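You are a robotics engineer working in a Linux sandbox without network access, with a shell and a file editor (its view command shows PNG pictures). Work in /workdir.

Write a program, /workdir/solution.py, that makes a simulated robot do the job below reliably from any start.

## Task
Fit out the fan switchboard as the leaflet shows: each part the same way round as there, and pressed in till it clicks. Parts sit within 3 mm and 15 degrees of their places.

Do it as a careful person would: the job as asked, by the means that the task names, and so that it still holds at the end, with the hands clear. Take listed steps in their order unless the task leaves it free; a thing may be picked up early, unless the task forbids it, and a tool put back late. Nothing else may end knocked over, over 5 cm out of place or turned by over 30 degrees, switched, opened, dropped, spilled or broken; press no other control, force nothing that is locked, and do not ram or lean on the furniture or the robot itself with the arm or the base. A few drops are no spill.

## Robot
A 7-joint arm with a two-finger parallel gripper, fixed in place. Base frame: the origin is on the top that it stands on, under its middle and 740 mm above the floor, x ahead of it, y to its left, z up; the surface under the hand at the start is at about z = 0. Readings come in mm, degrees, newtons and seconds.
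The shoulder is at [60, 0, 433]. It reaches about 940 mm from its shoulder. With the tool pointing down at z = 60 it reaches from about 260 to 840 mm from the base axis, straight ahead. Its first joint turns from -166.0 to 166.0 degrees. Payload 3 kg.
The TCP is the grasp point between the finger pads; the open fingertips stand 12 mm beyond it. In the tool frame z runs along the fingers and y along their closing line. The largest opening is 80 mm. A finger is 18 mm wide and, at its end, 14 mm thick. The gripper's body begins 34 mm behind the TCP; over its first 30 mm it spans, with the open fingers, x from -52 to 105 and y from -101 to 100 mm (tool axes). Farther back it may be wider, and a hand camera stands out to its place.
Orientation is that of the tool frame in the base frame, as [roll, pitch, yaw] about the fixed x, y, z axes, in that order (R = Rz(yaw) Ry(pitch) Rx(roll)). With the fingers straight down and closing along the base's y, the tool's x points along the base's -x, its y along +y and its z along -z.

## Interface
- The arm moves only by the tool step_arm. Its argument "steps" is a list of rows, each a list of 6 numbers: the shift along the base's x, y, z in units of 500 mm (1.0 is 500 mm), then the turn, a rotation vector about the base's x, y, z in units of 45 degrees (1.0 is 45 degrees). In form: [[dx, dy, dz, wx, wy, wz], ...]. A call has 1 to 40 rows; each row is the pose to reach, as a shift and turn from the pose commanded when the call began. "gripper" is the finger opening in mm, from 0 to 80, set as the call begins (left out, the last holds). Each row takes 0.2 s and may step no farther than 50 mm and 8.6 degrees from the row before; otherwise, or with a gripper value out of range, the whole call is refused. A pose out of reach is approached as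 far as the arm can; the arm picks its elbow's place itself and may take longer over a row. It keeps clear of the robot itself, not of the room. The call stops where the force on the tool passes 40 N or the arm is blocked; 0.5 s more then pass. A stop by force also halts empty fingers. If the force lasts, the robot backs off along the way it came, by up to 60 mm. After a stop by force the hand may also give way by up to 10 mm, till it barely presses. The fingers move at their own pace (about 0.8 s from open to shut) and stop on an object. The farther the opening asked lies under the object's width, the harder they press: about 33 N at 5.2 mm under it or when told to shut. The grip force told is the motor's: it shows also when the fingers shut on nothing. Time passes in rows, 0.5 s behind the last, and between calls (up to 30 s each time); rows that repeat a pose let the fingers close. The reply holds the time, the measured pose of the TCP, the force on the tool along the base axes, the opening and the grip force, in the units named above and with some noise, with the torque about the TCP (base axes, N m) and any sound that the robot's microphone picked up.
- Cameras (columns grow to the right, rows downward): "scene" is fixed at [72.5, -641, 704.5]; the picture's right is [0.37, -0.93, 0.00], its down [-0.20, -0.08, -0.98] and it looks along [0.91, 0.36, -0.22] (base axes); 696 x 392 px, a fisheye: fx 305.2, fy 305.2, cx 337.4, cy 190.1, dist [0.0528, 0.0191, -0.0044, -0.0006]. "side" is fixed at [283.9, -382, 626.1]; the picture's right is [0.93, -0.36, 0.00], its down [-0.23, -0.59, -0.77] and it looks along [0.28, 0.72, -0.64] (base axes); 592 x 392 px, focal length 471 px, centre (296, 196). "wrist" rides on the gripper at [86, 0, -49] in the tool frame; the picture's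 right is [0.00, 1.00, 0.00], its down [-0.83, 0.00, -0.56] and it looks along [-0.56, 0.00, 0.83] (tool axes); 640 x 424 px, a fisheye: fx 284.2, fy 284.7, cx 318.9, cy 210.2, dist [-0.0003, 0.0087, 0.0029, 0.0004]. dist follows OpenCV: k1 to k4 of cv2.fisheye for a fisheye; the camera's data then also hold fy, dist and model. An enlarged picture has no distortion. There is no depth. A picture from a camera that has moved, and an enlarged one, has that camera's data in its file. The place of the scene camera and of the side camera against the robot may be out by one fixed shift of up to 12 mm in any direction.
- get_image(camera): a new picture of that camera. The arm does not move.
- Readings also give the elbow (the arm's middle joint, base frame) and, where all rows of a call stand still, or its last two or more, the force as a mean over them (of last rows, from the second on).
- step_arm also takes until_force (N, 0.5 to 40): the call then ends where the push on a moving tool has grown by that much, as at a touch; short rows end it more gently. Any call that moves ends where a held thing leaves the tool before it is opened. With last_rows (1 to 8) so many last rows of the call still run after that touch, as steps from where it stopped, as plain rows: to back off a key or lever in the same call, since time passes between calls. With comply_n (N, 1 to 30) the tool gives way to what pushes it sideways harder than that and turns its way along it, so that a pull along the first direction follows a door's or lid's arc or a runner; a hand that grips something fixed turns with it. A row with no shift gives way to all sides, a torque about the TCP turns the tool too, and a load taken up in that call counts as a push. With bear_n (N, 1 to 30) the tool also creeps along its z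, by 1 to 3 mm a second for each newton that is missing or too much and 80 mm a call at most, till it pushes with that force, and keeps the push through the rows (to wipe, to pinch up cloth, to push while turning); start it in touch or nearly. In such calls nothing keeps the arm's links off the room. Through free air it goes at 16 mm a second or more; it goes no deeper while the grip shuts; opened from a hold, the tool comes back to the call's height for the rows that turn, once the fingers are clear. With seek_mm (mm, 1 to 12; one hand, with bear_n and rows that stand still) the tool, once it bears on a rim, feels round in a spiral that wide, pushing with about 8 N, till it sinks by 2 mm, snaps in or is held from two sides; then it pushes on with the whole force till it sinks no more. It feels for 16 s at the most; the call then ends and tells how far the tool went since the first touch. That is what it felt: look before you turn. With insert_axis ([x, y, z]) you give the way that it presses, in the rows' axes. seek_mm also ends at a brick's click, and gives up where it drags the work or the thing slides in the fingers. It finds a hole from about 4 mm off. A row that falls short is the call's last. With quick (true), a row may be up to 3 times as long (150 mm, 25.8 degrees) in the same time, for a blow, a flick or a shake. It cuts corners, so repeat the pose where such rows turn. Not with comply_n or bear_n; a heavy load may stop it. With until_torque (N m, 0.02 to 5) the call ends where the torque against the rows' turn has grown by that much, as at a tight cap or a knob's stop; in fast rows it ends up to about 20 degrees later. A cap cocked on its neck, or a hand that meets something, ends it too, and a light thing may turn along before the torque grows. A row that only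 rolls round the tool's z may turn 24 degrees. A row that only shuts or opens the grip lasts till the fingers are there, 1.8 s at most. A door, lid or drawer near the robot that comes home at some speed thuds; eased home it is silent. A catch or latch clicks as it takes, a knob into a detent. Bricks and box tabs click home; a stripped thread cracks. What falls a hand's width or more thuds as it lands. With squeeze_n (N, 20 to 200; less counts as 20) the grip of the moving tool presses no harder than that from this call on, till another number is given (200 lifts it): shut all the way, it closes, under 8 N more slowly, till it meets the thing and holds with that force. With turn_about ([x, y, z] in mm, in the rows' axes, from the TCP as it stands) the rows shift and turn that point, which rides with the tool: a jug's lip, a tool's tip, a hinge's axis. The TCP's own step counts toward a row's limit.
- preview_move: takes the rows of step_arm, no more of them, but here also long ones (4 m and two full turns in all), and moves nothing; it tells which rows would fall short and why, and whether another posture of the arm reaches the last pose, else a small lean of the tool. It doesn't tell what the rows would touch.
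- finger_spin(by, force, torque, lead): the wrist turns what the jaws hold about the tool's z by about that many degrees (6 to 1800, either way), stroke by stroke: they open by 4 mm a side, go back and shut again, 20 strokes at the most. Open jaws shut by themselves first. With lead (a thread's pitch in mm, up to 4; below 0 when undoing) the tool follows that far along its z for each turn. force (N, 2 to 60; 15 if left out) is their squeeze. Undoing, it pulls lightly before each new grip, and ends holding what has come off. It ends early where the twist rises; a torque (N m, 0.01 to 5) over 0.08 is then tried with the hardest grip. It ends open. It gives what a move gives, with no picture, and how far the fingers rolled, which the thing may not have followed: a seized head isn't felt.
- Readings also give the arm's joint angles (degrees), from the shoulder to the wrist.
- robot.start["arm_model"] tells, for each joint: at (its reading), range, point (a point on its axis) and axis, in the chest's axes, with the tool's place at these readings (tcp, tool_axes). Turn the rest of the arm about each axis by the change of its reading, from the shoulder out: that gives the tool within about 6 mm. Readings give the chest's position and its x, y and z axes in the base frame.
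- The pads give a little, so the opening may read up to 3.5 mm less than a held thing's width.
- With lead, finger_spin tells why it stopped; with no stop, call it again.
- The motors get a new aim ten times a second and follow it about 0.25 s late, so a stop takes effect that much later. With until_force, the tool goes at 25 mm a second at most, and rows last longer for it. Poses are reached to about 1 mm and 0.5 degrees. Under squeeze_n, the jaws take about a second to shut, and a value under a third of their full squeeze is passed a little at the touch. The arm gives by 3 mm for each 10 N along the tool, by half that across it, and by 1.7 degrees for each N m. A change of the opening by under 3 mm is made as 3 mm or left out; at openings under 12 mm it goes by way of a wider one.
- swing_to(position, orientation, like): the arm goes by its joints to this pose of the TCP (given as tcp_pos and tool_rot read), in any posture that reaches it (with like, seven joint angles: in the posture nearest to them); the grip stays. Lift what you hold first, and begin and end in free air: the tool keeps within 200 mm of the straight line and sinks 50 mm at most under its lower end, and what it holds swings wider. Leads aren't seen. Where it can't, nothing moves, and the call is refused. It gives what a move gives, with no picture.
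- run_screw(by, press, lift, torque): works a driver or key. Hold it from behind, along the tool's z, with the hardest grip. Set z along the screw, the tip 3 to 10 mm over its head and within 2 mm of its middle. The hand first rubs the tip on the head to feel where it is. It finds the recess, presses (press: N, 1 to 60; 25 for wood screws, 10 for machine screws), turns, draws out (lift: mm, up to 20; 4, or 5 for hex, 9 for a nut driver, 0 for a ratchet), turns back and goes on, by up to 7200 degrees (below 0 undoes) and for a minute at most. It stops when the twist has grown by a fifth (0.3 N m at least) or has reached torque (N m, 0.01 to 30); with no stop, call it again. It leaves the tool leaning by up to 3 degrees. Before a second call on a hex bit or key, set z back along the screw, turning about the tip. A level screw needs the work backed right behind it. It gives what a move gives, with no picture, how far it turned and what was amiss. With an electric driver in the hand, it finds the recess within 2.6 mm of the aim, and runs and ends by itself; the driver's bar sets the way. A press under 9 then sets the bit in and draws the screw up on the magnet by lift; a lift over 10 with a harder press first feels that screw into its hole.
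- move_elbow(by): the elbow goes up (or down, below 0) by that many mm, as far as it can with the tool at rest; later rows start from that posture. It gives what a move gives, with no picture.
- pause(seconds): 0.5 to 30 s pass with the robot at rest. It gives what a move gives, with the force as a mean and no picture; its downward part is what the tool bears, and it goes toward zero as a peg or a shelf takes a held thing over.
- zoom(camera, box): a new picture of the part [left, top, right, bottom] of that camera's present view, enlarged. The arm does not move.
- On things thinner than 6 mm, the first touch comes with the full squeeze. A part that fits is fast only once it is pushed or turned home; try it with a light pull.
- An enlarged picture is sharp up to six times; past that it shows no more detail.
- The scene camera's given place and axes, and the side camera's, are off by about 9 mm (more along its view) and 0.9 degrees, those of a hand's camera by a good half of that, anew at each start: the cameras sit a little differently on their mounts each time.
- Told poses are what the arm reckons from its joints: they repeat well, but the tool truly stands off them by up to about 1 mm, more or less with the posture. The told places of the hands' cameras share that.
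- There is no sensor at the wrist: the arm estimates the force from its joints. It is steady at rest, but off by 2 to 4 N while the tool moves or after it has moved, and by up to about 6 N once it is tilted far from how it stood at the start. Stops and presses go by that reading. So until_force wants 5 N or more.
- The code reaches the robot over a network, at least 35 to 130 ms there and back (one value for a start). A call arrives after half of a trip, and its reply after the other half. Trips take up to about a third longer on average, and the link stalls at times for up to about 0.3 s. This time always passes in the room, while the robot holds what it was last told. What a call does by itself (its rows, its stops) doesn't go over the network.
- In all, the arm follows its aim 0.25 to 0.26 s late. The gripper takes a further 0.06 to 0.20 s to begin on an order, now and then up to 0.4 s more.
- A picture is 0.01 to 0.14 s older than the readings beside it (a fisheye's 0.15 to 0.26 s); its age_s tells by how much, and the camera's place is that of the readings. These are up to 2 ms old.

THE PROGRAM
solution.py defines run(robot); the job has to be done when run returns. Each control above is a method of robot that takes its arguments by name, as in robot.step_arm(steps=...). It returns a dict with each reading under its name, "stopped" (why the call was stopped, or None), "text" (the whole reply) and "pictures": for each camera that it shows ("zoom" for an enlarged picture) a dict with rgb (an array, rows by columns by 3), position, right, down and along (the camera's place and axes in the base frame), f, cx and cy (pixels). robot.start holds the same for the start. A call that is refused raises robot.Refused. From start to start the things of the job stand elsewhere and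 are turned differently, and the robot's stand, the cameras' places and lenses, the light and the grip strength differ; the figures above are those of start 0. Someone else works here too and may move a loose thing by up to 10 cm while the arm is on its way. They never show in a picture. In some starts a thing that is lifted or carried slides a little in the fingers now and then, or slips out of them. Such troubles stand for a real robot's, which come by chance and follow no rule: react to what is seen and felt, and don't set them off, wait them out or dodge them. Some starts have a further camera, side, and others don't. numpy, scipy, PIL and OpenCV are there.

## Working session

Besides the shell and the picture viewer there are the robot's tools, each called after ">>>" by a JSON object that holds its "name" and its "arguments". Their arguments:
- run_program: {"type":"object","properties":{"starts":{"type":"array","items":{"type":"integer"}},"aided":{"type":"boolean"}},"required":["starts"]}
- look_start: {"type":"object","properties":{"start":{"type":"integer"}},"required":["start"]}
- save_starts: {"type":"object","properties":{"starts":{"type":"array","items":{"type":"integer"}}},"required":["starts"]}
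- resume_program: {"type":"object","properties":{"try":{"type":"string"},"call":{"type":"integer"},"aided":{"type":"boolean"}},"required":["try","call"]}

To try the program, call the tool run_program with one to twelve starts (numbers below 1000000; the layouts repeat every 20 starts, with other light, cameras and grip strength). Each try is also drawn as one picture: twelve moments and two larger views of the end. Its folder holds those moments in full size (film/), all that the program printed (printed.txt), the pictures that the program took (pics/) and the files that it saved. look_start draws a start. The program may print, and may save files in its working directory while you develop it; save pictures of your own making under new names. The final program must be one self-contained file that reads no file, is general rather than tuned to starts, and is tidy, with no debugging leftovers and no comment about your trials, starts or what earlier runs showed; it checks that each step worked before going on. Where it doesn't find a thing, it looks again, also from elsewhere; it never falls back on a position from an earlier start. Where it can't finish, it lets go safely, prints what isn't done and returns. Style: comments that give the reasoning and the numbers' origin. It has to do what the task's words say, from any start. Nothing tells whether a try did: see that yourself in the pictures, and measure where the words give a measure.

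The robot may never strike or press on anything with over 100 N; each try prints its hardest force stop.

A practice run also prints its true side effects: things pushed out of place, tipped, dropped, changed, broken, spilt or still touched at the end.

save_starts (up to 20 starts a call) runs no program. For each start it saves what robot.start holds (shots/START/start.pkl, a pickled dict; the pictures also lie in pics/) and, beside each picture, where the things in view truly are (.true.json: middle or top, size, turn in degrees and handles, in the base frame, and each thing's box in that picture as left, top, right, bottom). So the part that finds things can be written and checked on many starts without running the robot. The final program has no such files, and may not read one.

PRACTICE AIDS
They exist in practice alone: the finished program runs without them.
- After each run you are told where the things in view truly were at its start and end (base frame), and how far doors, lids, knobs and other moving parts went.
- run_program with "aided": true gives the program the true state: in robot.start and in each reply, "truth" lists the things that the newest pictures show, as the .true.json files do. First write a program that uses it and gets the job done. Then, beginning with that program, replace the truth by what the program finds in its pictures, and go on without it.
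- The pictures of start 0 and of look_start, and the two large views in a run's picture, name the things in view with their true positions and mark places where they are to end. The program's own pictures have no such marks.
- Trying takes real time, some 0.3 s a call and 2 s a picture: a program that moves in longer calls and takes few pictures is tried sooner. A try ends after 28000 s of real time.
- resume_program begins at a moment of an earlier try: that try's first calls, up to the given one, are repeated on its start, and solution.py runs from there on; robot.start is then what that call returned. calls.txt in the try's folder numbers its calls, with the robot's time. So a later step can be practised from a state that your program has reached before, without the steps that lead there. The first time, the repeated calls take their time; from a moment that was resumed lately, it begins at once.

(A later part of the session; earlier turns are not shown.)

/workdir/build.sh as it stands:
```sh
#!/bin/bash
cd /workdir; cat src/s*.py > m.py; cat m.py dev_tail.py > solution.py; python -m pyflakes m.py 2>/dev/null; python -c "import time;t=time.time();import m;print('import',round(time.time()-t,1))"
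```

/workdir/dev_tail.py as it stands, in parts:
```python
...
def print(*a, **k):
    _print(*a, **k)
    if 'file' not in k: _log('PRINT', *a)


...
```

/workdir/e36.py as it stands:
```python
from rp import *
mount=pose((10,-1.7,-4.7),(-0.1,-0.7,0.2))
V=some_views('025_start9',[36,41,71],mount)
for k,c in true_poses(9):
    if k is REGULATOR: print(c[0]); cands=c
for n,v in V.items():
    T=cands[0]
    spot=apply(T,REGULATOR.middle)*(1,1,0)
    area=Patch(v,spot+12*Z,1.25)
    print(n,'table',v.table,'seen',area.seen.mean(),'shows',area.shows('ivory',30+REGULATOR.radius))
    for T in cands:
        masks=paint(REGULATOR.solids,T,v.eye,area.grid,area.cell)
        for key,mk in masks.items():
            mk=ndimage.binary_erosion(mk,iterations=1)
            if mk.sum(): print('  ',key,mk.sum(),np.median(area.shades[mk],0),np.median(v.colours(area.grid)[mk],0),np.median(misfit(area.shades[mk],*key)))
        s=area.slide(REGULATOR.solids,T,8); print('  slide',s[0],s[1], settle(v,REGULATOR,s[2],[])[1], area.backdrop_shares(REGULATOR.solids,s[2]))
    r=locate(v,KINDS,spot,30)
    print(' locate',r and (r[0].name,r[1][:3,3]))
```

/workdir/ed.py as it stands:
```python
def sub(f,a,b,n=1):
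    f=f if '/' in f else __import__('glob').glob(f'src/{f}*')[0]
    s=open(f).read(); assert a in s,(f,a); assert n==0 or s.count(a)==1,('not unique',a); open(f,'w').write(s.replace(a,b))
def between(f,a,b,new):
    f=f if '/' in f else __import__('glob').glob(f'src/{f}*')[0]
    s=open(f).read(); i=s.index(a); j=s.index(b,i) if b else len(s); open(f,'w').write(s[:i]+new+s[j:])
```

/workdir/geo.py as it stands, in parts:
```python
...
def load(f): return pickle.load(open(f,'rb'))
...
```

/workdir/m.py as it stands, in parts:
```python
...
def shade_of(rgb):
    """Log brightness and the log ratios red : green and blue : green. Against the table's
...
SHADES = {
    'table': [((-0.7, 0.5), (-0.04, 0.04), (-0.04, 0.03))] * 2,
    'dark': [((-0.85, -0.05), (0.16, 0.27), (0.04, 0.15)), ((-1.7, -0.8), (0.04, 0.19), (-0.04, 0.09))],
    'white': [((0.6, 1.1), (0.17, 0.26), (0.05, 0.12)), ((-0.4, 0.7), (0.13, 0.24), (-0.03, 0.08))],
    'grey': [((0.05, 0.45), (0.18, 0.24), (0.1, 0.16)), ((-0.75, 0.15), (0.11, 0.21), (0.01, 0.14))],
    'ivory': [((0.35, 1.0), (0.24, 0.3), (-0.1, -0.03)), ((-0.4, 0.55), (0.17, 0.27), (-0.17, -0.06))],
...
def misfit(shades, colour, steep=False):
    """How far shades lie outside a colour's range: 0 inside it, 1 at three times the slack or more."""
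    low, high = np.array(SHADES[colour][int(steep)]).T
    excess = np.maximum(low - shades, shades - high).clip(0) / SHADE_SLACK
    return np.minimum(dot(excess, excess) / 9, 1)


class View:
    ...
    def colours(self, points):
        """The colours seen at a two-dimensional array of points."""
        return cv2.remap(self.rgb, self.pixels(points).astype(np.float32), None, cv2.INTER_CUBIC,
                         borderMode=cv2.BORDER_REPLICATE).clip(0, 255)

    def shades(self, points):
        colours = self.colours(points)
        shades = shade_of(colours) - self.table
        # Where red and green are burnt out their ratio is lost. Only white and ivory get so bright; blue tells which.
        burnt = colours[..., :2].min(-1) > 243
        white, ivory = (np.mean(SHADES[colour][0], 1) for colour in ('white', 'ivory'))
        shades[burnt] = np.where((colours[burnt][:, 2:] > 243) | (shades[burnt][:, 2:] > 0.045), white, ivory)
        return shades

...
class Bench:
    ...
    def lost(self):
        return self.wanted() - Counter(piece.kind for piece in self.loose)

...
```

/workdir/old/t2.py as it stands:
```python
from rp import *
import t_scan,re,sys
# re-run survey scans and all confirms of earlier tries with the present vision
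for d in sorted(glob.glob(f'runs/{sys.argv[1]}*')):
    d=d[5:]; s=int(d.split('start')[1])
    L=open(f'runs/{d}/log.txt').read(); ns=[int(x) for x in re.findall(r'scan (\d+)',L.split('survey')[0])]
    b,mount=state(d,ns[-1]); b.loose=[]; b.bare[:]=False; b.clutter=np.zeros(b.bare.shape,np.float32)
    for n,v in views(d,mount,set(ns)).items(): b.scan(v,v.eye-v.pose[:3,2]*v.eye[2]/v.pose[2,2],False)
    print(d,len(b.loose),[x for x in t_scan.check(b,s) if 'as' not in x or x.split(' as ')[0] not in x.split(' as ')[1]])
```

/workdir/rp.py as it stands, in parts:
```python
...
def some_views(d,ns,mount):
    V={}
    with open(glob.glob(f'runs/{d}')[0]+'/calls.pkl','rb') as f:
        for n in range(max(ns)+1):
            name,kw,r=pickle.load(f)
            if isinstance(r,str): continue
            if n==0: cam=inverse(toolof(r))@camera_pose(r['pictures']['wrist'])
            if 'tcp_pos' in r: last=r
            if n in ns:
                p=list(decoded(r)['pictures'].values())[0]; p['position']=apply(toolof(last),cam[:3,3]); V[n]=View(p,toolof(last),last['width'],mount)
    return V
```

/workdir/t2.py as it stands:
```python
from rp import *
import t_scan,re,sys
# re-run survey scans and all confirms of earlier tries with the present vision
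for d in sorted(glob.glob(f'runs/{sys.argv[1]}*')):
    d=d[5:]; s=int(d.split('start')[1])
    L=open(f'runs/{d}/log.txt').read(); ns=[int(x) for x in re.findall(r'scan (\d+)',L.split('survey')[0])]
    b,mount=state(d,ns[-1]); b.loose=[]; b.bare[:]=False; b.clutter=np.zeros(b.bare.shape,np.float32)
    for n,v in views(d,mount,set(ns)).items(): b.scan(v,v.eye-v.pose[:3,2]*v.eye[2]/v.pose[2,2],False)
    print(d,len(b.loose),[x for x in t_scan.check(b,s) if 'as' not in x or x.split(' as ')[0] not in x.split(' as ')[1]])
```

```bash
cd /workdir; sed -i "s/            if n in ns:/            if n in ns and r.get('pictures'):/" rp.py; python e37.py 020,021,031 v/c1.pkl & python e37.py 022,025,017,019 v/c2.pkl; wait
cat > e38.py <<'E'
import pickle,numpy as np,matplotlib
E
python e38.py
```

```text
364
425Traceback (most recent call last):
  File "/workdir/e38.py", line 1, in <module>
    import pickle,numpy as np,matplotlib
ModuleNotFoundError: No module named 'matplotlib'
```

```bash
cd /workdir; cat > e38.py <<'E'
import pickle,numpy as np,cv2
D=pickle.load(open('v/c1.pkl','rb'))+pickle.load(open('v/c2.pkl','rb'))
def plot(f,name):
    im=np.full((760,1200,3),255,np.uint8); C={'white':(255,0,0),'ivory':(0,140,255),'grey':(90,90,90)}
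    for j,(lo,hi) in enumerate(((-0.05,0.45),(-0.35,0.3))):
        for y in np.arange(np.ceil(lo*10)/10,hi,.1):
            v=int(j*380+370-(y-lo)/(hi-lo)*360); cv2.line(im,(0,v),(1200,v),(220,220,220)); cv2.putText(im,f'{"rb"[j]} {y:.1f}',(0,v),0,.45,(0,0,0))
        for s,n,k,c,t,tab in D:
            a=f(c); b=f(t); r=np.log(a[2*j]/a[1])-np.log(b[2*j]/b[1])
            cv2.circle(im,(int((c[:2].max()-110)*7.8+50),int(j*380+370-(r-lo)/(hi-lo)*360)),3,C[k],-1 if s!=9 else 1)
    for x in range(120,260,10): cv2.putText(im,str(x),(int((x-110)*7.8+40),755),0,.45,(0,0,0))
    cv2.imwrite(name,im)
if __name__=='__main__':
    plot(lambda c:c+8,'v/a.png')
    plot(lambda c:c+8+2*(c+8-230).clip(0),'v/b.png')
E
python e38.py
```

```text
(no output)
```

View /workdir/v/a.png

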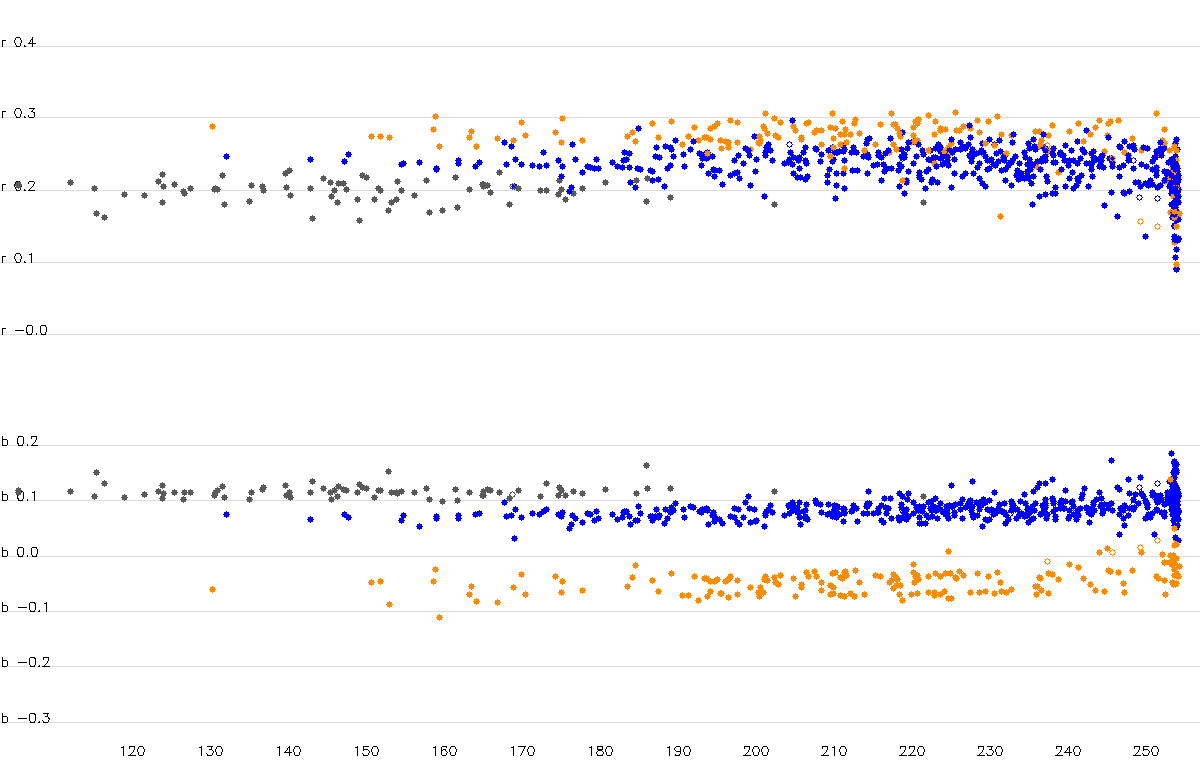

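View /workdir/v/b.png

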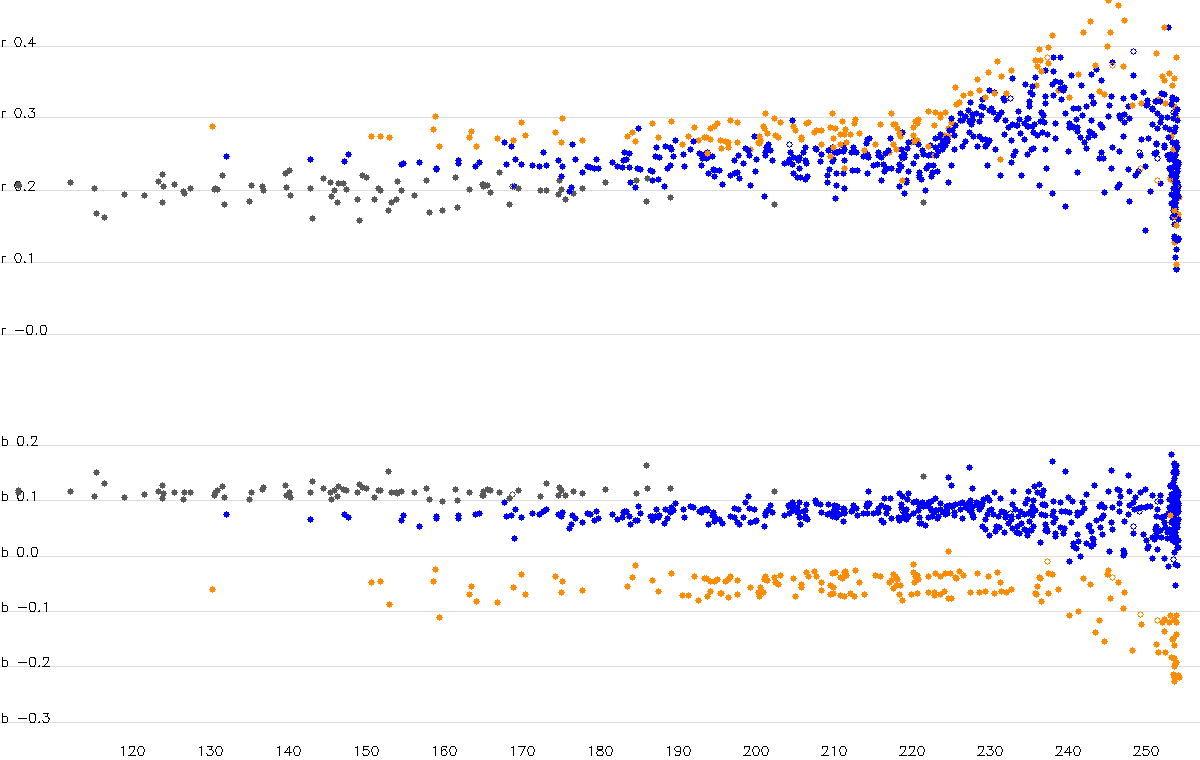

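```bash
cd /workdir; cat > e39.py <<'E'
from rp import *
D=pickle.load(open('v/c1.pkl','rb'))+pickle.load(open('v/c2.pkl','rb'))
rng=np.random.default_rng(0)
white, ivory = (np.mean(SHADES[colour][0], 1) for colour in ('white', 'ivory'))
def ev(rule,thr=.045):
    bad=[];tot=0
    for s,n,k,c,t,tab in D:
        if k=='grey' and c.max()<200: continue
        col=(c+rng.normal(0,1.5,(200,3))).clip(0,255)
        sh=shade_of(col)-tab; b=rule(col)
        sh[b]=np.where((col[b][:,2:]>243)|(sh[b][:,2:]>thr),white,ivory)
        sh-=shade_of(t)-tab if misfit(shade_of(t)-tab,'table')<.1 else 0
        own=misfit(sh,k).mean(); riv=misfit(sh,'white' if k!='white' else 'ivory').mean(); tot+=own
        if own>.33 or own>riv: bad.append((s,n,k,c.round().tolist(),round(float(own),2),round(float(riv),2)))
    return bad,tot
for name,rule in (('old',lambda c:c[:,:2].min(1)>243),('mean241',lambda c:c[:,:2].mean(1)>241),('mean238',lambda c:c[:,:2].mean(1)>238),('mean235',lambda c:c[:,:2].mean(1)>235)):
    bad,tot=ev(rule); print(name,len(bad),round(tot,1))
    if name in('old','mean238'):
        for b in bad: print('   ',b)
E
python e39.py
```

```text
old 6 8.6
    (52, 60, 'ivory', [254.0, 254.0, 222.0], 0.57, 0.43)
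    (90, 69, 'ivory', [254.0, 254.0, 229.0], 0.92, 0.08)
    (91, 63, 'ivory', [254.0, 254.0, 243.0], 1.0, 0.0)
    (98, 48, 'ivory', [246.0, 228.0, 192.0], 0.24, 0.22)
    (9, 41, 'ivory', [252.0, 241.0, 218.0], 0.89, 0.21)
    (9, 71, 'ivory', [250.0, 238.0, 212.0], 0.99, 0.2)
mean241 4 5.8
mean238 4 5.7
    (52, 60, 'ivory', [254.0, 254.0, 222.0], 0.62, 0.39)
    (90, 69, 'ivory', [254.0, 254.0, 229.0], 0.93, 0.07)
    (91, 63, 'ivory', [254.0, 254.0, 243.0], 1.0, 0.0)
    (98, 48, 'ivory', [246.0, 228.0, 192.0], 0.25, 0.21)
mean235 3 5.2
```

```bash
cd /workdir; python - <<'E'
from ed import *
sub('s3',"""        # Where red and green are burnt out their ratio is lost. Only white and ivory get so bright; blue tells which.
        burnt = colours[..., :2].min(-1) > 243
""","""        # Where red and green burn out their ratio is lost. Only white and ivory get so bright; blue tells which.
        burnt = colours[..., :2].mean(-1) > 235
""")
E
./build.sh; python e36.py | grep -E "locate"; (timeout 550 python t2.py 022 > t2c.txt; cat t2c.txt | cut -c1-200)
```

```text
import 0.6
 locate None
 locate ('cream fan regulator', array([312.35, 263.69,   0.03]))
 locate ('cream fan regulator', array([312.74, 262.94,   0.04]))
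022_start80 12 []
022_start82 12 []
022_start83 12 []
022_start84 12 []
022_start85 12 []
022_start86 12 []
022_start87 12 []
022_start88 12 []
022_start90 11 ['MISSING ivory fuse holder [342. 281.  11.]']
022_start91 12 []
022_start93 12 []
022_start98 11 ['MISSING grey dimmer [  26. -216.   11.]']
```

```bash
cd /workdir; grep -h "^survey" runs/022_start90/log.txt runs/022_start98/log.txt | cut -c1-200; cat t2a.txt t2b.txt | cut -c1-160 | tail -24; grep -h "scan" runs/022_start90/log.txt | grep -i "holder" | cut -c1-200;  grep -h "scan" runs/022_start98/log.txt | grep -i "dimmer \[" | cut -c1-200
```

```text
survey 69 [447.8  47.1   0. ] up1.00 y-45 mount [ 4.7 -5.7 -9.4] [-0.2 -0.4  0. ] 11 parts leaflet [ 647.2 -168.9    0. ] up1.00 y-45
survey 70 [ 350.1 -283.     0. ] up1.00 y-90 mount [1.1 5.8 0.3] [ 0.2 -0.1  0.1] 11 parts leaflet [ 337.8 -574.8    0. ] up1.00 y-90
019_start45 12 []
017_start31 12 []
016_start25 12 []
   scan 417 [448.  47.] + ['ivory fuse holder [341. 280.  11.] up0.1'] - []
   scan 648 [  20. -403.] + ['grey dimmer [  25. -213.   16.] up0.4'] - []
```

```bash
cd /workdir; rm stop.txt; ./build.sh; awk 'length>120' m.py | wc -l; cp -r src src_032
```

```text
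import 0.5
0
```

>>> {"name": "run_program", "arguments": {"starts": [9,144,197,106,115,121]}}

```text
start 9: the program ran to its end; ended at 1151 s after 654 calls; force stops 0; side effects: none; picture: runs/032_start9/film.png
truly, at the start (base frame, mm): white switch module middle [741.0, 87.0, 11.0], turned 109.0 degrees; white switch module middle [707.0, 232.0, 11.0], turned 64.0 degrees; white switch module middle [703.0, 368.0, 11.0], turned 87.0 degrees; white switch module middle [445.0, 331.0, 11.0], turned 39.0 degrees; red indicator module middle [584.0, 330.0, 11.0], turned -145.0 degrees; ivory fuse holder middle [584.0, 512.0, 11.0], turned 65.0 degrees; cream fan regulator middle [311.0, 264.0, 20.0], turned 89.0 degrees; grey dimmer module middle [255.0, 95.0, 11.0], turned 43.0 degrees; white socket module middle [233.0, 182.0, 15.0], turned 110.0 degrees; green fuse carrier middle [624.0, 97.0, 8.0], turned 4.0 degrees; blue regulator knob middle [442.0, -97.0, 8.0], turned -177.0 degrees; black dimmer knob middle [234.0, -123.0, 8.0], turned -98.0 degrees; leaflet middle [606.0, -144.0, 133.0], turned -135.0 degrees; fan switchboard middle [448.0, 118.0, 23.0], turned -135.0 degrees
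truly, at the end (base frame, mm): white switch module middle [505.0, 124.0, 42.0], turned -134.0 degrees; white switch module middle [484.0, 103.0, 42.0], turned -135.0 degrees; white switch module middle [462.0, 81.0, 42.0], turned -134.0 degrees; white switch module middle [526.0, 145.0, 42.0], turned -134.0 degrees; red indicator module middle [441.0, 60.0, 41.0], turned 46.0 degrees; ivory fuse holder middle [420.0, 39.0, 39.0], turned 46.0 degrees; cream fan regulator middle [466.0, 187.0, 44.0], turned -134.0 degrees; grey dimmer module middle [422.0, 143.0, 44.0], turned -135.0 degrees; white socket module middle [377.0, 98.0, 39.0], turned -135.0 degrees; green fuse carrier middle [420.0, 39.0, 57.0], turned 46.0 degrees; blue regulator knob middle [466.0, 187.0, 63.0], turned -135.0 degrees; black dimmer knob middle [422.0, 143.0, 63.0], turned -79.0 degrees; fan switchboard middle [447.0, 117.0, 23.0], turned -135.0 degrees; leaflet middle [606.0, -144.0, 133.0], turned -135.0 degrees
All parts are fitted.
calls 654 cpu 84

start 144: the program ran to its end; ended at 1213 s after 697 calls; force stops 0; side effects: none; picture: runs/032_start144/film.png
truly, at the start (base frame, mm): white switch module middle [451.0, -72.0, 11.0], turned 46.0 degrees; white switch module middle [27.0, -199.0, 11.0], turned -127.0 degrees; white switch module middle [425.0, -367.0, 11.0], turned 168.0 degrees; white switch module middle [276.0, -91.0, 11.0], turned 99.0 degrees; red indicator module middle [381.0, -180.0, 11.0], turned -146.0 degrees; ivory fuse holder middle [295.0, -10.0, 11.0], turned -108.0 degrees; cream fan regulator middle [137.0, -665.0, 20.0], turned 69.0 degrees; grey dimmer module middle [455.0, -667.0, 11.0], turned 102.0 degrees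; white socket module middle [369.0, -525.0, 15.0], turned 119.0 degrees; green fuse carrier middle [95.0, -384.0, 8.0], turned 29.0 degrees; blue regulator knob middle [252.0, -652.0, 8.0], turned -8.0 degrees; black dimmer knob middle [202.0, -553.0, 8.0], turned 68.0 degrees; leaflet middle [570.0, -341.0, 133.0], turned -91.0 degrees; fan switchboard middle [283.0, -350.0, 23.0], turned -90.0 degrees
truly, at the end (base frame, mm): white switch module middle [318.0, -334.0, 42.0], turned -90.0 degrees; white switch module middle [318.0, -274.0, 42.0], turned -90.0 degrees; white switch module middle [318.0, -364.0, 42.0], turned -90.0 degrees; white switch module middle [318.0, -304.0, 42.0], turned -90.0 degrees; red indicator module middle [318.0, -394.0, 41.0], turned -90.0 degrees; ivory fuse holder middle [318.0, -424.0, 39.0], turned 90.0 degrees; cream fan regulator middle [246.0, -286.0, 44.0], turned -90.0 degrees; grey dimmer module middle [246.0, -349.0, 44.0], turned 90.0 degrees; white socket module middle [246.0, -412.0, 39.0], turned -91.0 degrees; green fuse carrier middle [318.0, -424.0, 57.0], turned 91.0 degrees; blue regulator knob middle [246.0, -286.0, 63.0], turned -91.0 degrees; black dimmer knob middle [246.0, -349.0, 63.0], turned 157.0 degrees; fan switchboard middle [282.0, -349.0, 23.0], turned -90.0 degrees; leaflet middle [570.0, -341.0, 133.0], turned -91.0 degrees
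All parts are fitted.
calls 697 cpu 81

start 197: the program ran to its end; ended at 1053 s after 636 calls; force stops 0; side effects: none; picture: runs/032_start197/film.png
truly, at the start (base frame, mm): white switch module middle [59.0, 533.0, 11.0], turned -124.0 degrees; white switch module middle [242.0, 697.0, 11.0], turned 137.0 degrees; white switch module middle [151.0, 627.0, 11.0], turned -82.0 degrees; white switch module middle [321.0, 668.0, 11.0], turned 114.0 degrees; red indicator module middle [328.0, 761.0, 11.0], turned 152.0 degrees; ivory fuse holder middle [85.0, 742.0, 11.0], turned -146.0 degrees; cream fan regulator middle [219.0, 240.0, 20.0], turned -93.0 degrees; grey dimmer module middle [296.0, 178.0, 11.0], turned 168.0 degrees; white socket module middle [55.0, 306.0, 15.0], turned -28.0 degrees; green fuse carrier middle [246.0, 775.0, 8.0], turned 93.0 degrees; blue regulator knob middle [440.0, 125.0, 8.0], turned 129.0 degrees; black dimmer knob middle [44.0, 382.0, 8.0], turned 61.0 degrees; fan switchboard middle [233.0, 450.0, 23.0], turned -90.0 degrees
truly, at the end (base frame, mm): white switch module middle [269.0, 524.0, 42.0], turned -90.0 degrees; white switch module middle [269.0, 434.0, 42.0], turned -90.0 degrees; white switch module middle [269.0, 494.0, 42.0], turned -90.0 degrees; white switch module middle [269.0, 464.0, 42.0], turned -90.0 degrees; red indicator module middle [269.0, 404.0, 41.0], turned -90.0 degrees; ivory fuse holder middle [269.0, 374.0, 39.0], turned -90.0 degrees; cream fan regulator middle [197.0, 512.0, 44.0], turned -90.0 degrees; grey dimmer module middle [197.0, 449.0, 44.0], turned 91.0 degrees; white socket module middle [197.0, 386.0, 39.0], turned -90.0 degrees; green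 fuse carrier middle [268.0, 374.0, 57.0], turned 90.0 degrees; blue regulator knob middle [197.0, 512.0, 63.0], turned -92.0 degrees; black dimmer knob middle [197.0, 449.0, 63.0], turned 2.0 degrees; fan switchboard middle [233.0, 449.0, 23.0], turned -90.0 degrees; leaflet middle [513.0, 425.0, 133.0], turned -85.0 degrees
All parts are fitted.
calls 636 cpu 73

start 106: the program ran to its end; ended at 1218 s after 688 calls; force stops 0; side effects: none; picture: runs/032_start106/film.png
truly, at the start (base frame, mm): white switch module middle [700.0, 118.0, 11.0], turned 106.0 degrees; white switch module middle [469.0, 279.0, 11.0], turned 63.0 degrees; white switch module middle [501.0, 357.0, 11.0], turned -44.0 degrees; white switch module middle [674.0, 253.0, 11.0], turned 114.0 degrees; red indicator module middle [538.0, 423.0, 11.0], turned 0.0 degrees; ivory fuse holder middle [605.0, 340.0, 11.0], turned -138.0 degrees; cream fan regulator middle [299.0, 178.0, 20.0], turned -72.0 degrees; grey dimmer module middle [517.0, -68.0, 11.0], turned 133.0 degrees; white socket module middle [586.0, 11.0, 15.0], turned 48.0 degrees; green fuse carrier middle [750.0, 181.0, 8.0], turned 103.0 degrees; blue regulator knob middle [345.0, 51.0, 8.0], turned 158.0 degrees; black dimmer knob middle [346.0, -10.0, 8.0], turned -135.0 degrees; fan switchboard middle [518.0, 118.0, 23.0], turned -135.0 degrees
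truly, at the end (base frame, mm): white switch module middle [554.0, 102.0, 42.0], turned -135.0 degrees; white switch module middle [596.0, 145.0, 42.0], turned -134.0 degrees; white switch module middle [575.0, 123.0, 42.0], turned -135.0 degrees; white switch module middle [533.0, 81.0, 42.0], turned -135.0 degrees; red indicator module middle [511.0, 60.0, 41.0], turned -135.0 degrees; ivory fuse holder middle [490.0, 39.0, 39.0], turned 45.0 degrees; cream fan regulator middle [537.0, 187.0, 44.0], turned -135.0 degrees; grey dimmer module middle [492.0, 143.0, 44.0], turned 45.0 degrees; white socket module middle [448.0, 98.0, 39.0], turned -135.0 degrees; green fuse carrier middle [490.0, 39.0, 57.0], turned -135.0 degrees; blue regulator knob middle [537.0, 187.0, 63.0], turned -135.0 degrees; black dimmer knob middle [492.0, 143.0, 63.0], turned 150.0 degrees; fan switchboard middle [518.0, 117.0, 23.0], turned -135.0 degrees; leaflet middle [692.0, -112.0, 133.0], turned -132.0 degrees
Step 6: the fingers did not close on the ivory fuse holder as planned.
All parts are fitted.
calls 688 cpu 77

start 115: the program ran to its end; ended at 1217 s after 702 calls; force stops 0; side effects: none; picture: runs/032_start115/film.png
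truly, at the start (base frame, mm): white switch module middle [304.0, 141.0, 11.0], turned 157.0 degrees; white switch module middle [462.0, 340.0, 11.0], turned -32.0 degrees; white switch module middle [640.0, 99.0, 11.0], turned 1.0 degrees; white switch module middle [424.0, 195.0, 11.0], turned 144.0 degrees; red indicator module middle [776.0, 105.0, 11.0], turned 172.0 degrees; ivory fuse holder middle [738.0, 279.0, 11.0], turned 129.0 degrees; cream fan regulator middle [342.0, -187.0, 20.0], turned 75.0 degrees; grey dimmer module middle [246.0, -160.0, 11.0], turned 148.0 degrees; white socket module middle [488.0, -110.0, 15.0], turned 167.0 degrees; green fuse carrier middle [578.0, 171.0, 8.0], turned 68.0 degrees; blue regulator knob middle [187.0, 109.0, 8.0], turned 139.0 degrees; black dimmer knob middle [195.0, -201.0, 8.0], turned -162.0 degrees; leaflet middle [659.0, -164.0, 133.0], turned -135.0 degrees; fan switchboard middle [448.0, 47.0, 23.0], turned -135.0 degrees
truly, at the end (base frame, mm): white switch module middle [525.0, 75.0, 42.0], turned -135.0 degrees; white switch module middle [483.0, 33.0, 42.0], turned -135.0 degrees; white switch module middle [461.0, 12.0, 42.0], turned -135.0 degrees; white switch module middle [504.0, 54.0, 42.0], turned -135.0 degrees; red indicator module middle [440.0, -10.0, 41.0], turned 45.0 degrees; ivory fuse holder middle [419.0, -31.0, 39.0], turned -135.0 degrees; cream fan regulator middle [466.0, 118.0, 44.0], turned -135.0 degrees; grey dimmer module middle [421.0, 73.0, 44.0], turned -135.0 degrees; white socket module middle [377.0, 29.0, 39.0], turned -135.0 degrees; green fuse carrier middle [419.0, -31.0, 57.0], turned 46.0 degrees; blue regulator knob middle [466.0, 118.0, 63.0],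 turned -137.0 degrees; black dimmer knob middle [421.0, 73.0, 63.0], turned 123.0 degrees; fan switchboard middle [447.0, 48.0, 23.0], turned -135.0 degrees; leaflet middle [659.0, -164.0, 133.0], turned -135.0 degrees
All parts are fitted.
calls 702 cpu 87

start 121: the program ran to its end; ended at 1178 s after 652 calls; force stops 0; side effects: none; picture: runs/032_start121/film.png
truly, at the start (base frame, mm): white switch module middle [294.0, 187.0, 11.0], turned 58.0 degrees; white switch module middle [458.0, 388.0, 11.0], turned -138.0 degrees; white switch module middle [726.0, 267.0, 11.0], turned -163.0 degrees; white switch module middle [569.0, 394.0, 11.0], turned -27.0 degrees; red indicator module middle [657.0, 469.0, 11.0], turned 45.0 degrees; ivory fuse holder middle [680.0, 336.0, 11.0], turned 11.0 degrees; cream fan regulator middle [651.0, 120.0, 20.0], turned -32.0 degrees; grey dimmer module middle [462.0, -64.0, 11.0], turned -34.0 degrees; white socket module middle [414.0, 315.0, 15.0], turned -37.0 degrees; green fuse carrier middle [827.0, 342.0, 8.0], turned 75.0 degrees; blue regulator knob middle [367.0, 251.0, 8.0], turned 15.0 degrees; black dimmer knob middle [560.0, 8.0, 8.0], turned -22.0 degrees
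truly, at the end (base frame, mm): white switch module middle [597.0, 216.0, 42.0], turned -135.0 degrees; white switch module middle [576.0, 195.0, 42.0], turned -135.0 degrees; white switch module middle [533.0, 153.0, 42.0], turned -135.0 degrees; white switch module middle [554.0, 174.0, 42.0], turned -135.0 degrees; red indicator module middle [512.0, 132.0, 41.0], turned 45.0 degrees; ivory fuse holder middle [491.0, 110.0, 39.0], turned 45.0 degrees; cream fan regulator middle [538.0, 259.0, 44.0], turned -135.0 degrees; grey dimmer module middle [493.0, 214.0, 44.0], turned -135.0 degrees; white socket module middle [448.0, 170.0, 39.0], turned -136.0 degrees; green fuse carrier middle [491.0, 110.0, 57.0], turned -135.0 degrees; blue regulator knob middle [538.0, 259.0, 63.0], turned -136.0 degrees; black dimmer knob middle [493.0, 215.0, 63.0], turned 24.0 degrees; fan switchboard middle [518.0, 189.0, 23.0], turned -135.0 degrees; leaflet middle [711.0, -41.0, 133.0], turned -135.0 degrees
Step 2: the white switch is not in the fingers as planned.
Step 10: the arm stopped in row 15: the held thing left the tool.
All parts are fitted.
calls 652 cpu 75
```

```bash
cd /workdir; grep -n -B8 -A8 "SETBACK" runs/032_start106/log.txt | cut -c1-190; echo; grep -n -B5 -A6 "SETBACK" runs/032_start121/log.txt | cut -c1-190
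```

```text
116-      call 364 t 639.9 {'until_force': 8} [512.4, 62.1, 64.6] F [-0.4, -0.7, 2.1] w 44.3 stopped in row 6: the force on the tool changed by as much as was asked; the commanded pos
117-      call 366 t 648.5 {'bear_n': 30, 'seek_mm': 3} [512.4, 60.1, 57.9] F [-1.1, -0.8, 1.4] w 44.3 the tool went since the first touch: [-0.2, -2.0, -6.4]|heard: snap|stopped in row 10: 
118-   press 367 True [ 0.9 -1.7  0.7] [-0.1  0.1  0. ] F [-0.2, -0.4, 0.4]
119-      seat [-0.9 -0.9  0.2] [-0. -0.  0.] [0.93]
120-   verify 370 [-0.1  0.   0. ] [ 0.1 -0.3 -0.1] [0.93, 0.87] clicked
121-== 370 t652 step 5 ivory fuse holder [593.7 330.1   9.2] up0.11 y132
122-      swing 376
123-   confirm 378 [ 0.1 -0.3  0.3] [-0.5  0.2 -0.1] [0.87, 0.93, 0.93]
124:   SETBACK 383 in take the fingers did not close on the ivory fuse holder as planned
125-PRINT Step 6: the fingers did not close on the ivory fuse holder as planned.
126-      swing 392
127-   scan 394 [614. 348.] + ['ivory fuse holder [512. 309.  11.] up0.1'] - ['ivory fuse holder']
128-== 394 t690 step 5 ivory fuse holder [503.  298.3   9.2] up0.12 y140
129-      swing 400
130-   confirm 402 [-0.   0.3 -0.1] [ 0.   0.2 -0.2] [0.96, 0.95, 0.96]
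131-   take 406 [  35.  559.   17.   -8.   29. -195.] w 45.0 reads 45.0 cost 1.1
132-      swing 412

41-== 136 t239 step 1 white switch [445.8 376.3   9.1] up0.12 y-48
42-   confirm 140 [ 0.  -0.3 -0.5] [-0.1 -0.2 -0.2] [0.87, 0.8, 0.86]
43-   take 144 [ 44. 565.  16.   2.  45.   2.] w 45.0 reads 45.1 cost 1.1
44-      swing 150
45-      call 152 t 271.8 {'until_force': 8} [454.6, 445.9, 42.1] F [1.6, 1.1, 0.4] w 7.0 stopped in row 5: the held thing left the tool; the commanded pose is now the measured one
46:   SETBACK 153 in put_down the white switch is not in the fingers as planned
47-PRINT Step 2: the white switch is not in the fingers as planned.
48-      swing 162
49-   scan 164 [455. 446.] + ['white switch [445. 428.  11.] up0.1'] - []
50-== 164 t288 step 1 white switch [457.5 435.3   9.1] up0.12 y122
51-   confirm 168 [ 0.   0.4 -0.2] [-0.1 -0.2  0.1] [0.85, 0.91, 0.87]
52-   take 172 [ 48. 565.  17.  -8. -26.  17.] w 45.0 reads 45.1 cost 1.7
--
194-== 555 t1012 step 9 white socket [414.  315.4   0. ] up1.00 y-127
195-      swing 559
196-   confirm 561 [-0.3  1.2  0.4] [  -1.7    0.3 -180. ] [0.94, 1.0, 0.6]
197-   take 565 [ 42. 473.  35.   0.   0.  79.] w 45.0 reads 44.4 cost 0.0
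198-      call 567 t 1031.8 {} [394.2, 323.4, 62.9] F [-0.3, -0.9, -0.8] w 3.6 stopped in row 15: the held thing left the tool; the commanded pose is now the measured on
199:   SETBACK 567 in travel the arm stopped in row 15: the held thing left the tool
200-PRINT Step 10: the arm stopped in row 15: the held thing left the tool.
201-   scan 574 [394. 323.] + ['white socket [399. 322.  13.] up1.0'] - []
202-== 574 t1040 step 9 white socket [399.2 321.8  -0.1] up1.00 y89
203-      swing 580
204-   confirm 582 [ 0.1 -0.2 -0.1] [ 0.1 -0.   0.1] [1.0, 1.0, 1.0]
205-   take 586 [  43.  467.   34.    0.    0. -135.] w 45.0 reads 44.4 cost 0.0
```

View /workdir/runs/032_start144/film.png

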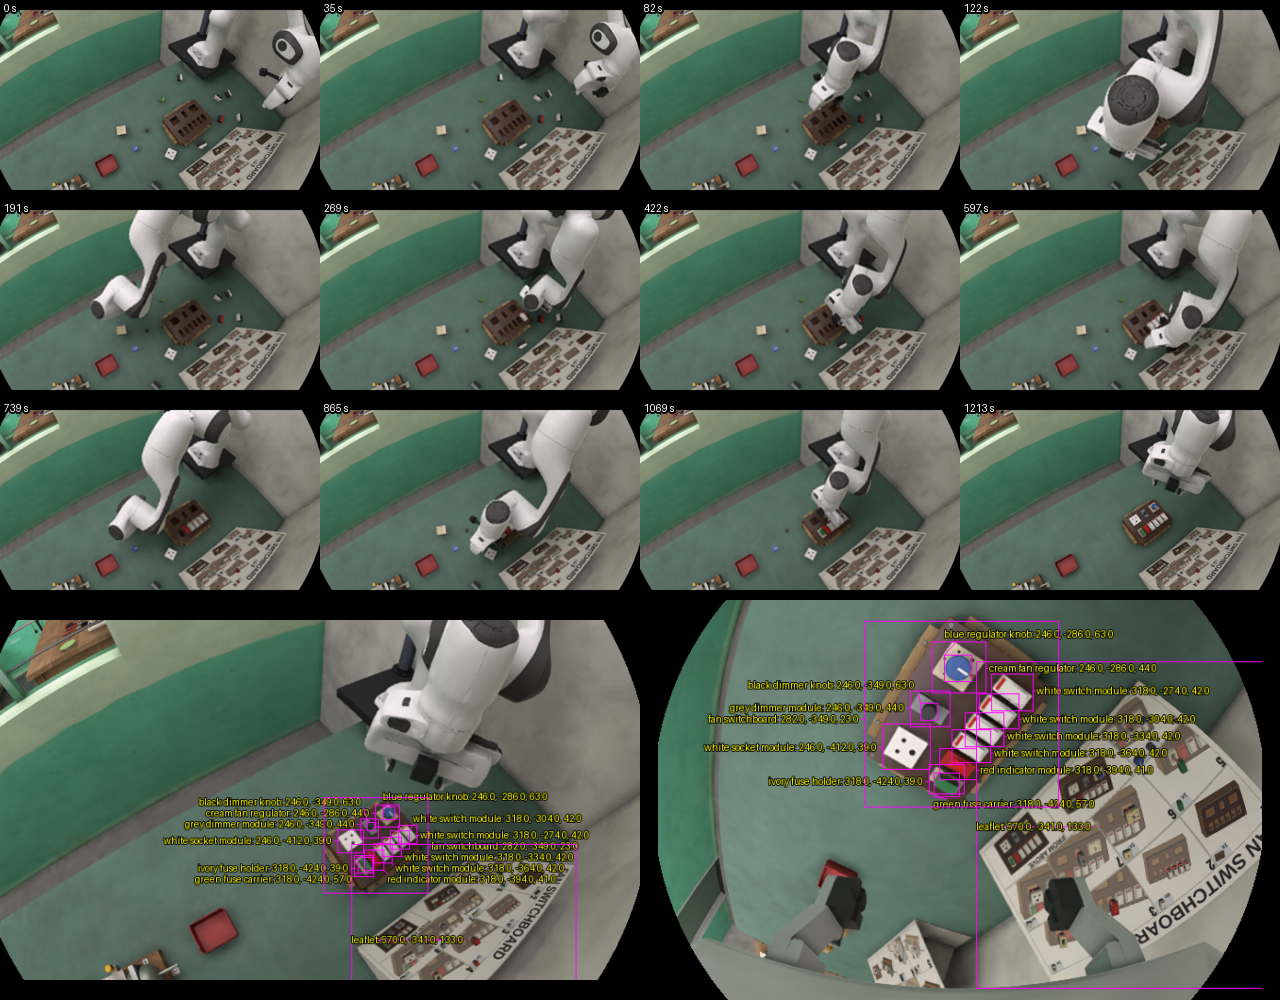

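```bash
cd /workdir; cat src/s4_arm.py
```

```text
# ---------------------------------------------------------------- the arm
# Link lengths and joint ranges are those of robot.start["arm_model"], the ranges less 2 degrees.

SHOULDER = np.array([60.0, 0, 433])
UPPER_ARM, FOREARM, ELBOW_JOG, WRIST_JOG, HAND_LENGTH = 316, 384, 82.5, 88, 207
JOINT_RANGES = np.array([(-164, 164), (-99, 99), (-164, 164), (6, 174), (-164, 164), (-33, 179), (-209, 119)])
STRAIGHT_DOWN = pose(turn=180 * Y)
MAST_SIDE = 90  # past this bearing the arm comes near the camera mast on its own stand
GIVE = 0.3      # mm for each newton along the tool
TOUCH = 8       # the force reading is off by up to 6 N, so only this much is surely a touch


def polar(tool):
    """A tool pose as the arm sees it: bearing, reach, height, lean (two numbers) and roll.

    Roll is 0 with the camera toward the robot and runs with the last joint, so it is cut where
    that joint's range has its gap. Blending these numbers never winds the wrist into its stop.
    """
    offset = tool[:3, 3] - SHOULDER
    axes = pose(turn=-bearing(offset) * Z) @ tool
    lean = tipping(-Z, axes[:3, 2])
    x = (pose(turn=-lean) @ axes)[:3, 0]
    roll = wrap(np.degrees(np.arctan2(x[1], -x[0])) + 45) - 45
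    return np.array([bearing(offset), norm(offset[:2]), tool[2, 3], lean[0], lean[1], roll])


def from_polar(numbers):
    around, reach, height, lean_x, lean_y, roll = numbers
    return (pose((*SHOULDER[:2], 0), around * Z) @ pose((reach, 0, height), (lean_x, lean_y, 0))
            @ STRAIGHT_DOWN @ pose(turn=roll * Z))


def tool_at(joints):
    """The tool's pose at these joint angles."""
    offsets = [SHOULDER, 0 * Z, UPPER_ARM * Z, ELBOW_JOG * X,
               FOREARM * Z - ELBOW_JOG * X, 0 * Z, HAND_LENGTH * Z - WRIST_JOG * X]
    return np.linalg.multi_dot([pose(offset, angle * axis) for offset, angle, axis in zip(offsets, joints, (Z, Y) * 4)])


def swung(v, axis, angle):
    cos, sin = np.cos(angle)[..., None], np.sin(angle)[..., None]
    return v * cos + np.cross(axis, v) * sin + axis * dot(axis, v)[..., None] * (1 - cos)


def angle_about(a, b, axis):
    return np.arctan2(dot(np.cross(a, b), axis), dot(a, b))


def postures(tools):
    """For each tool pose: the easiest joint angles, their strain (inf: out of reach) and points from wrist to elbow.

    With the last joint set, the other six follow in closed form. Strain grows as the elbow leaves
    the upright plane, the forearm twists or a joint nears its stop; the robot's own choice of
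    posture follows the unstrained ones.
    """
    rolls = np.array([polar(tool)[5] for tool in tools])
    q7 = np.radians(rolls[:, None] + np.repeat(np.arange(-90, 91, 2.5), 2))
    branch = np.resize([1, -1], q7.shape[1])
    x, y, z, tcp = (tools[:, None, :3, k] for k in range(4))
    jog = y * np.sin(q7)[..., None] - x * np.cos(q7)[..., None]
    wrist = tcp - HAND_LENGTH * z - WRIST_JOG * jog
    span, line = norm(wrist - SHOULDER), unit(wrist - SHOULDER)
    upper, fore = np.hypot(UPPER_ARM, ELBOW_JOG), np.hypot(FOREARM, ELBOW_JOG)
    upper_skew, fore_skew = np.arctan2(ELBOW_JOG, UPPER_ARM), np.arctan2(ELBOW_JOG, FOREARM)
    with np.errstate(invalid='ignore', divide='ignore'):
        q4 = np.arccos((span ** 2 - upper ** 2 - fore ** 2) / (2 * upper * fore)) + upper_skew + fore_skew
        splay = np.arccos((span ** 2 + fore ** 2 - upper ** 2) / (2 * span * fore)) + fore_skew
        ahead, aside = dot(z, line), dot(jog, line)
        q6 = np.arctan2(aside, ahead) + branch * np.arccos(np.cos(splay) / np.hypot(ahead, aside))
        q6 = (q6 + np.pi / 2) % (2 * np.pi) - np.pi / 2
        fore_axis = z * np.cos(q6)[..., None] + jog * np.sin(q6)[..., None]
        elbow_axis = unit(np.cross(line, fore_axis))
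        upper_axis = swung(fore_axis, elbow_axis, -q4)
        sign = np.sign(dot(np.cross(Z, upper_axis), elbow_axis))
        q1 = np.arctan2(sign * upper_axis[..., 1], sign * upper_axis[..., 0])
        q2 = sign * np.arccos(upper_axis[..., 2].clip(-1, 1))
        q3 = angle_about(heading(np.degrees(q1) + 90), elbow_axis, upper_axis)
        q5 = angle_about(elbow_axis, np.cross(jog, z), fore_axis)
        joints = np.degrees(np.stack([q1, q2, q3, q4, q5, q6, q7], -1))
        margin = np.minimum(joints - JOINT_RANGES[:, 0], JOINT_RANGES[:, 1] - joints)
        strain = (joints[..., 2] / 40) ** 2 + (joints[..., 4] / 70) ** 2 + ((15 - margin).clip(0) ** 2).sum(-1) / 100
        strain = np.where((margin.min(-1) > 0) & (strain < 6), strain, np.inf)
    best = np.arange(len(tools)), strain.argmin(1)
    wrist, jog, fore_axis = wrist[best], jog[best], np.nan_to_num(fore_axis[best])
    elbow = wrist - FOREARM * fore_axis + ELBOW_JOG * np.cross(np.nan_to_num(elbow_axis[best]), fore_axis)
    bulge = 60 * np.cross(jog, z[:, 0])  # the forearm holds the wrist from one side
    flange = wrist + WRIST_JOG * jog
    # While the hand rolls, the robot may swing the wrist round it by up to 60 degrees from this posture.
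    links = ([flange + swung(wrist + bulge - flange, z[:, 0], np.radians(swing)) for swing in range(-60, 61, 30)]
             + [flange, wrist + bulge - 120 * fore_axis]
             + [wrist - way * fore_axis for way in (0, 90, 180, 270, FOREARM)] + [elbow])
    return joints[best], strain[best], np.stack(links, 1)


def between(start, goal, step, turn=7.0):
    """Poses on the straight way to the goal, at most `step` mm and `turn` degrees apart."""
    shift, rotation = difference(start, goal)
    count = int(max(norm(shift) / step, norm(rotation) / turn)) + 1
    return [frame(start[:3, 3] + shift * s, pose(turn=rotation * s)[:3, :3] @ start[:3, :3])
            for s in np.arange(1, count + 1) / count]


class Arm:
    """The robot's controls, in terms of poses."""

    def __init__(self, robot):
        self.robot, self.reading = robot, robot.start
        self.lens = robot.start['pictures']['wrist']
        self.camera = inverse(self.tool) @ camera_pose(self.lens)
        self.mount = np.eye(4)
        self.clicked = False  # set when the microphone hears a part snap home

    @property
    def tool(self):
        axes = Rotation.from_euler('xyz', self.reading['tool_rot'], degrees=True).as_matrix()
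        return frame(self.reading['tcp_pos'], axes)

    @property
    def opening(self):
        return self.reading['width']

    def rows(self, poses):
        tool, rows, last = self.tool, [], np.zeros(3)
        for T in poses:
            shift, turn = difference(tool, T)
            # Past half a turn the rotation vector must grow on rather than flip.
            last = min(turn, turn - 360 * unit(turn), key=lambda option: norm(option - last))
            rows.append(np.r_[shift / 500, last / 45].round(6).tolist())
        return rows

    def call(self, control, **arguments):
        try:
            return getattr(self.robot, control)(**arguments)
        except self.robot.Refused as refusal:
            raise Setback(f'{control} was refused: {refusal}') from refusal

    def step(self, poses, **options):
        self.reading = self.call('step_arm', steps=self.rows(poses), **options)
        self.clicked |= 'snap' in self.reading['text']
        return self.reading['stopped']

    def wait(self, rows=2, **options):
        return self.step([self.tool] * rows, **options)

    def move(self, waypoints, step=35, **options):
        """Go through the waypoints and come to rest, so that a picture may follow."""
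        poses = [self.tool]
        for waypoint in waypoints:
            poses += between(poses[-1], waypoint, step)
        poses = poses[1:] + poses[-1:]
        while poses:
            # A call takes 40 rows, and its rotation vectors must stay well under half a turn.
            count = 1 + len(list(itertools.takewhile(lambda T: norm(difference(self.tool, T)[1]) < 110, poses[:39])))
            stopped = self.step(poses[:count], **options)
            if stopped:
                raise (Slip if 'left the tool' in stopped else Setback)('the arm ' + stopped.split(';')[0])
            poses = poses[count:]
        shift, turn = difference(self.tool, waypoints[-1])
        if norm(shift) > 15 or norm(turn) > 4:
            raise Setback('the arm fell short of its goal')

    def feel(self, goal):
        """Creep straight to the goal, but stop at a touch and ease off. Gives the way that was left."""
        if not self.step([*between(self.tool, goal, 5), goal], until_force=TOUCH):
            return 0.0
        left = norm(difference(self.tool, goal)[0])
        self.ease()
        return left

    def ease(self):
        """Rise by as much as the arm has given way, so that it no longer presses down."""
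        self.step([raised(self.tool, GIVE * max(0, self.reading['wrist_force'][2]))] * 2)

    def swing(self, tool, joints):
        self.reading = self.call(
            'swing_to', position=tool[:3, 3].tolist(), like=[float(angle) for angle in joints],
            orientation=Rotation.from_matrix(tool[:3, :3]).as_euler('xyz', degrees=True).tolist())

    def unhook(self):
        """Free a forearm that reaches round the far side of the robot's camera mast, at (-160, 170) and 980 tall.

        The arm unfolds away from the mast, stands up straight, turns to the front and comes down there.
        """
        q1, q2, q3, q4, *wrist = self.reading['joint angles']
        if polar(self.tool)[0] > MAST_SIDE and self.reading['elbow'][0] < -80:
            for joints in ((q1, q2, q3, q4 - 40, *wrist), (q1, -25, q3, 40, 0, 70, 0),
                           (70, -25, 0, 40, 0, 70, 0), (70, -20, 0, 110, 0, 60, 0)):
                self.swing(tool_at(joints), joints)

    def unwind(self, tolerance):
        """As the wrist rolls, the elbow drifts aside; swing it back to the posture that the plans assume."""
        drift = abs(postures(self.tool[None])[0][0] - self.reading['joint angles']).max()
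        if not drift > tolerance:
            return
        # By the arm's model the tool sags by up to drift^2 / 85 mm on the way.
        above = raised(self.tool, min(drift ** 2 / 85, 60))
        joints, strain, _ = postures(above[None])
        if strain[0] < 1.5:
            self.step(between(self.tool, above, 35))
            with contextlib.suppress(Setback):
                self.swing(self.tool, joints[0])

    def follow(self, route, goal, then, cramped, **options):
        """Follow a route and sink to the goal, leg by leg, while the robot expects to get there and on to `then`.

        The elbow drifts by up to 0.8 mm for each degree that a leg turns, so near a wall the legs are short.
        """
        turn, tolerance = (45, 6) if cramped else (150, 20)
        legs = np.array_split(route, 1 + int(abs(polar(route[-1]) - polar(route[0]))[[0, 3, 4, 5]].sum() / turn))
        for leg in legs:
            if not self.reaches([*leg, goal, *then] if leg is legs[-1] else leg):
                return False
            # The repeated pose lets the lagging arm reach the corner instead of cutting it.
            self.move([leg[0], *leg], **options)
            self.unwind(tolerance)
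        self.move([goal])
        return True

    def reaches(self, waypoints):
        """Whether the robot itself expects to follow these waypoints from where it stands."""
        spaced = waypoints[::-1][::len(waypoints) // 40 + 1][::-1]
        try:
            return 'fall short' not in self.robot.preview_move(steps=self.rows(spaced))['text']
        except self.robot.Refused:
            return False

    def look(self, spot=None, radius=None):
        """The wrist camera's whole picture, or an enlarged one of what lies within `radius` of the spot."""
        if spot is None:
            picture = self.call('get_image', camera='wrist')['pictures']['wrist']
        else:
            local = apply(inverse(self.tool @ self.mount @ self.camera), spot)
            size = np.array(self.lens['rgb'].shape[1::-1])
            half = int(np.clip(self.lens['f'] * radius / norm(local), 40, 190))
            middle = pixels(self.lens, local).clip(half, size - half).astype(int)
            box = [*(middle - half).tolist(), *(middle + half).tolist()]
            picture = self.call('zoom', camera='wrist', box=box)['pictures']['zoom']
        # The camera's told place stands a millimetre or two off the tool's; all is measured from the tool.
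        return View({**picture, 'position': apply(self.tool, self.camera[:3, 3])}, self.tool, self.opening, self.mount)
```

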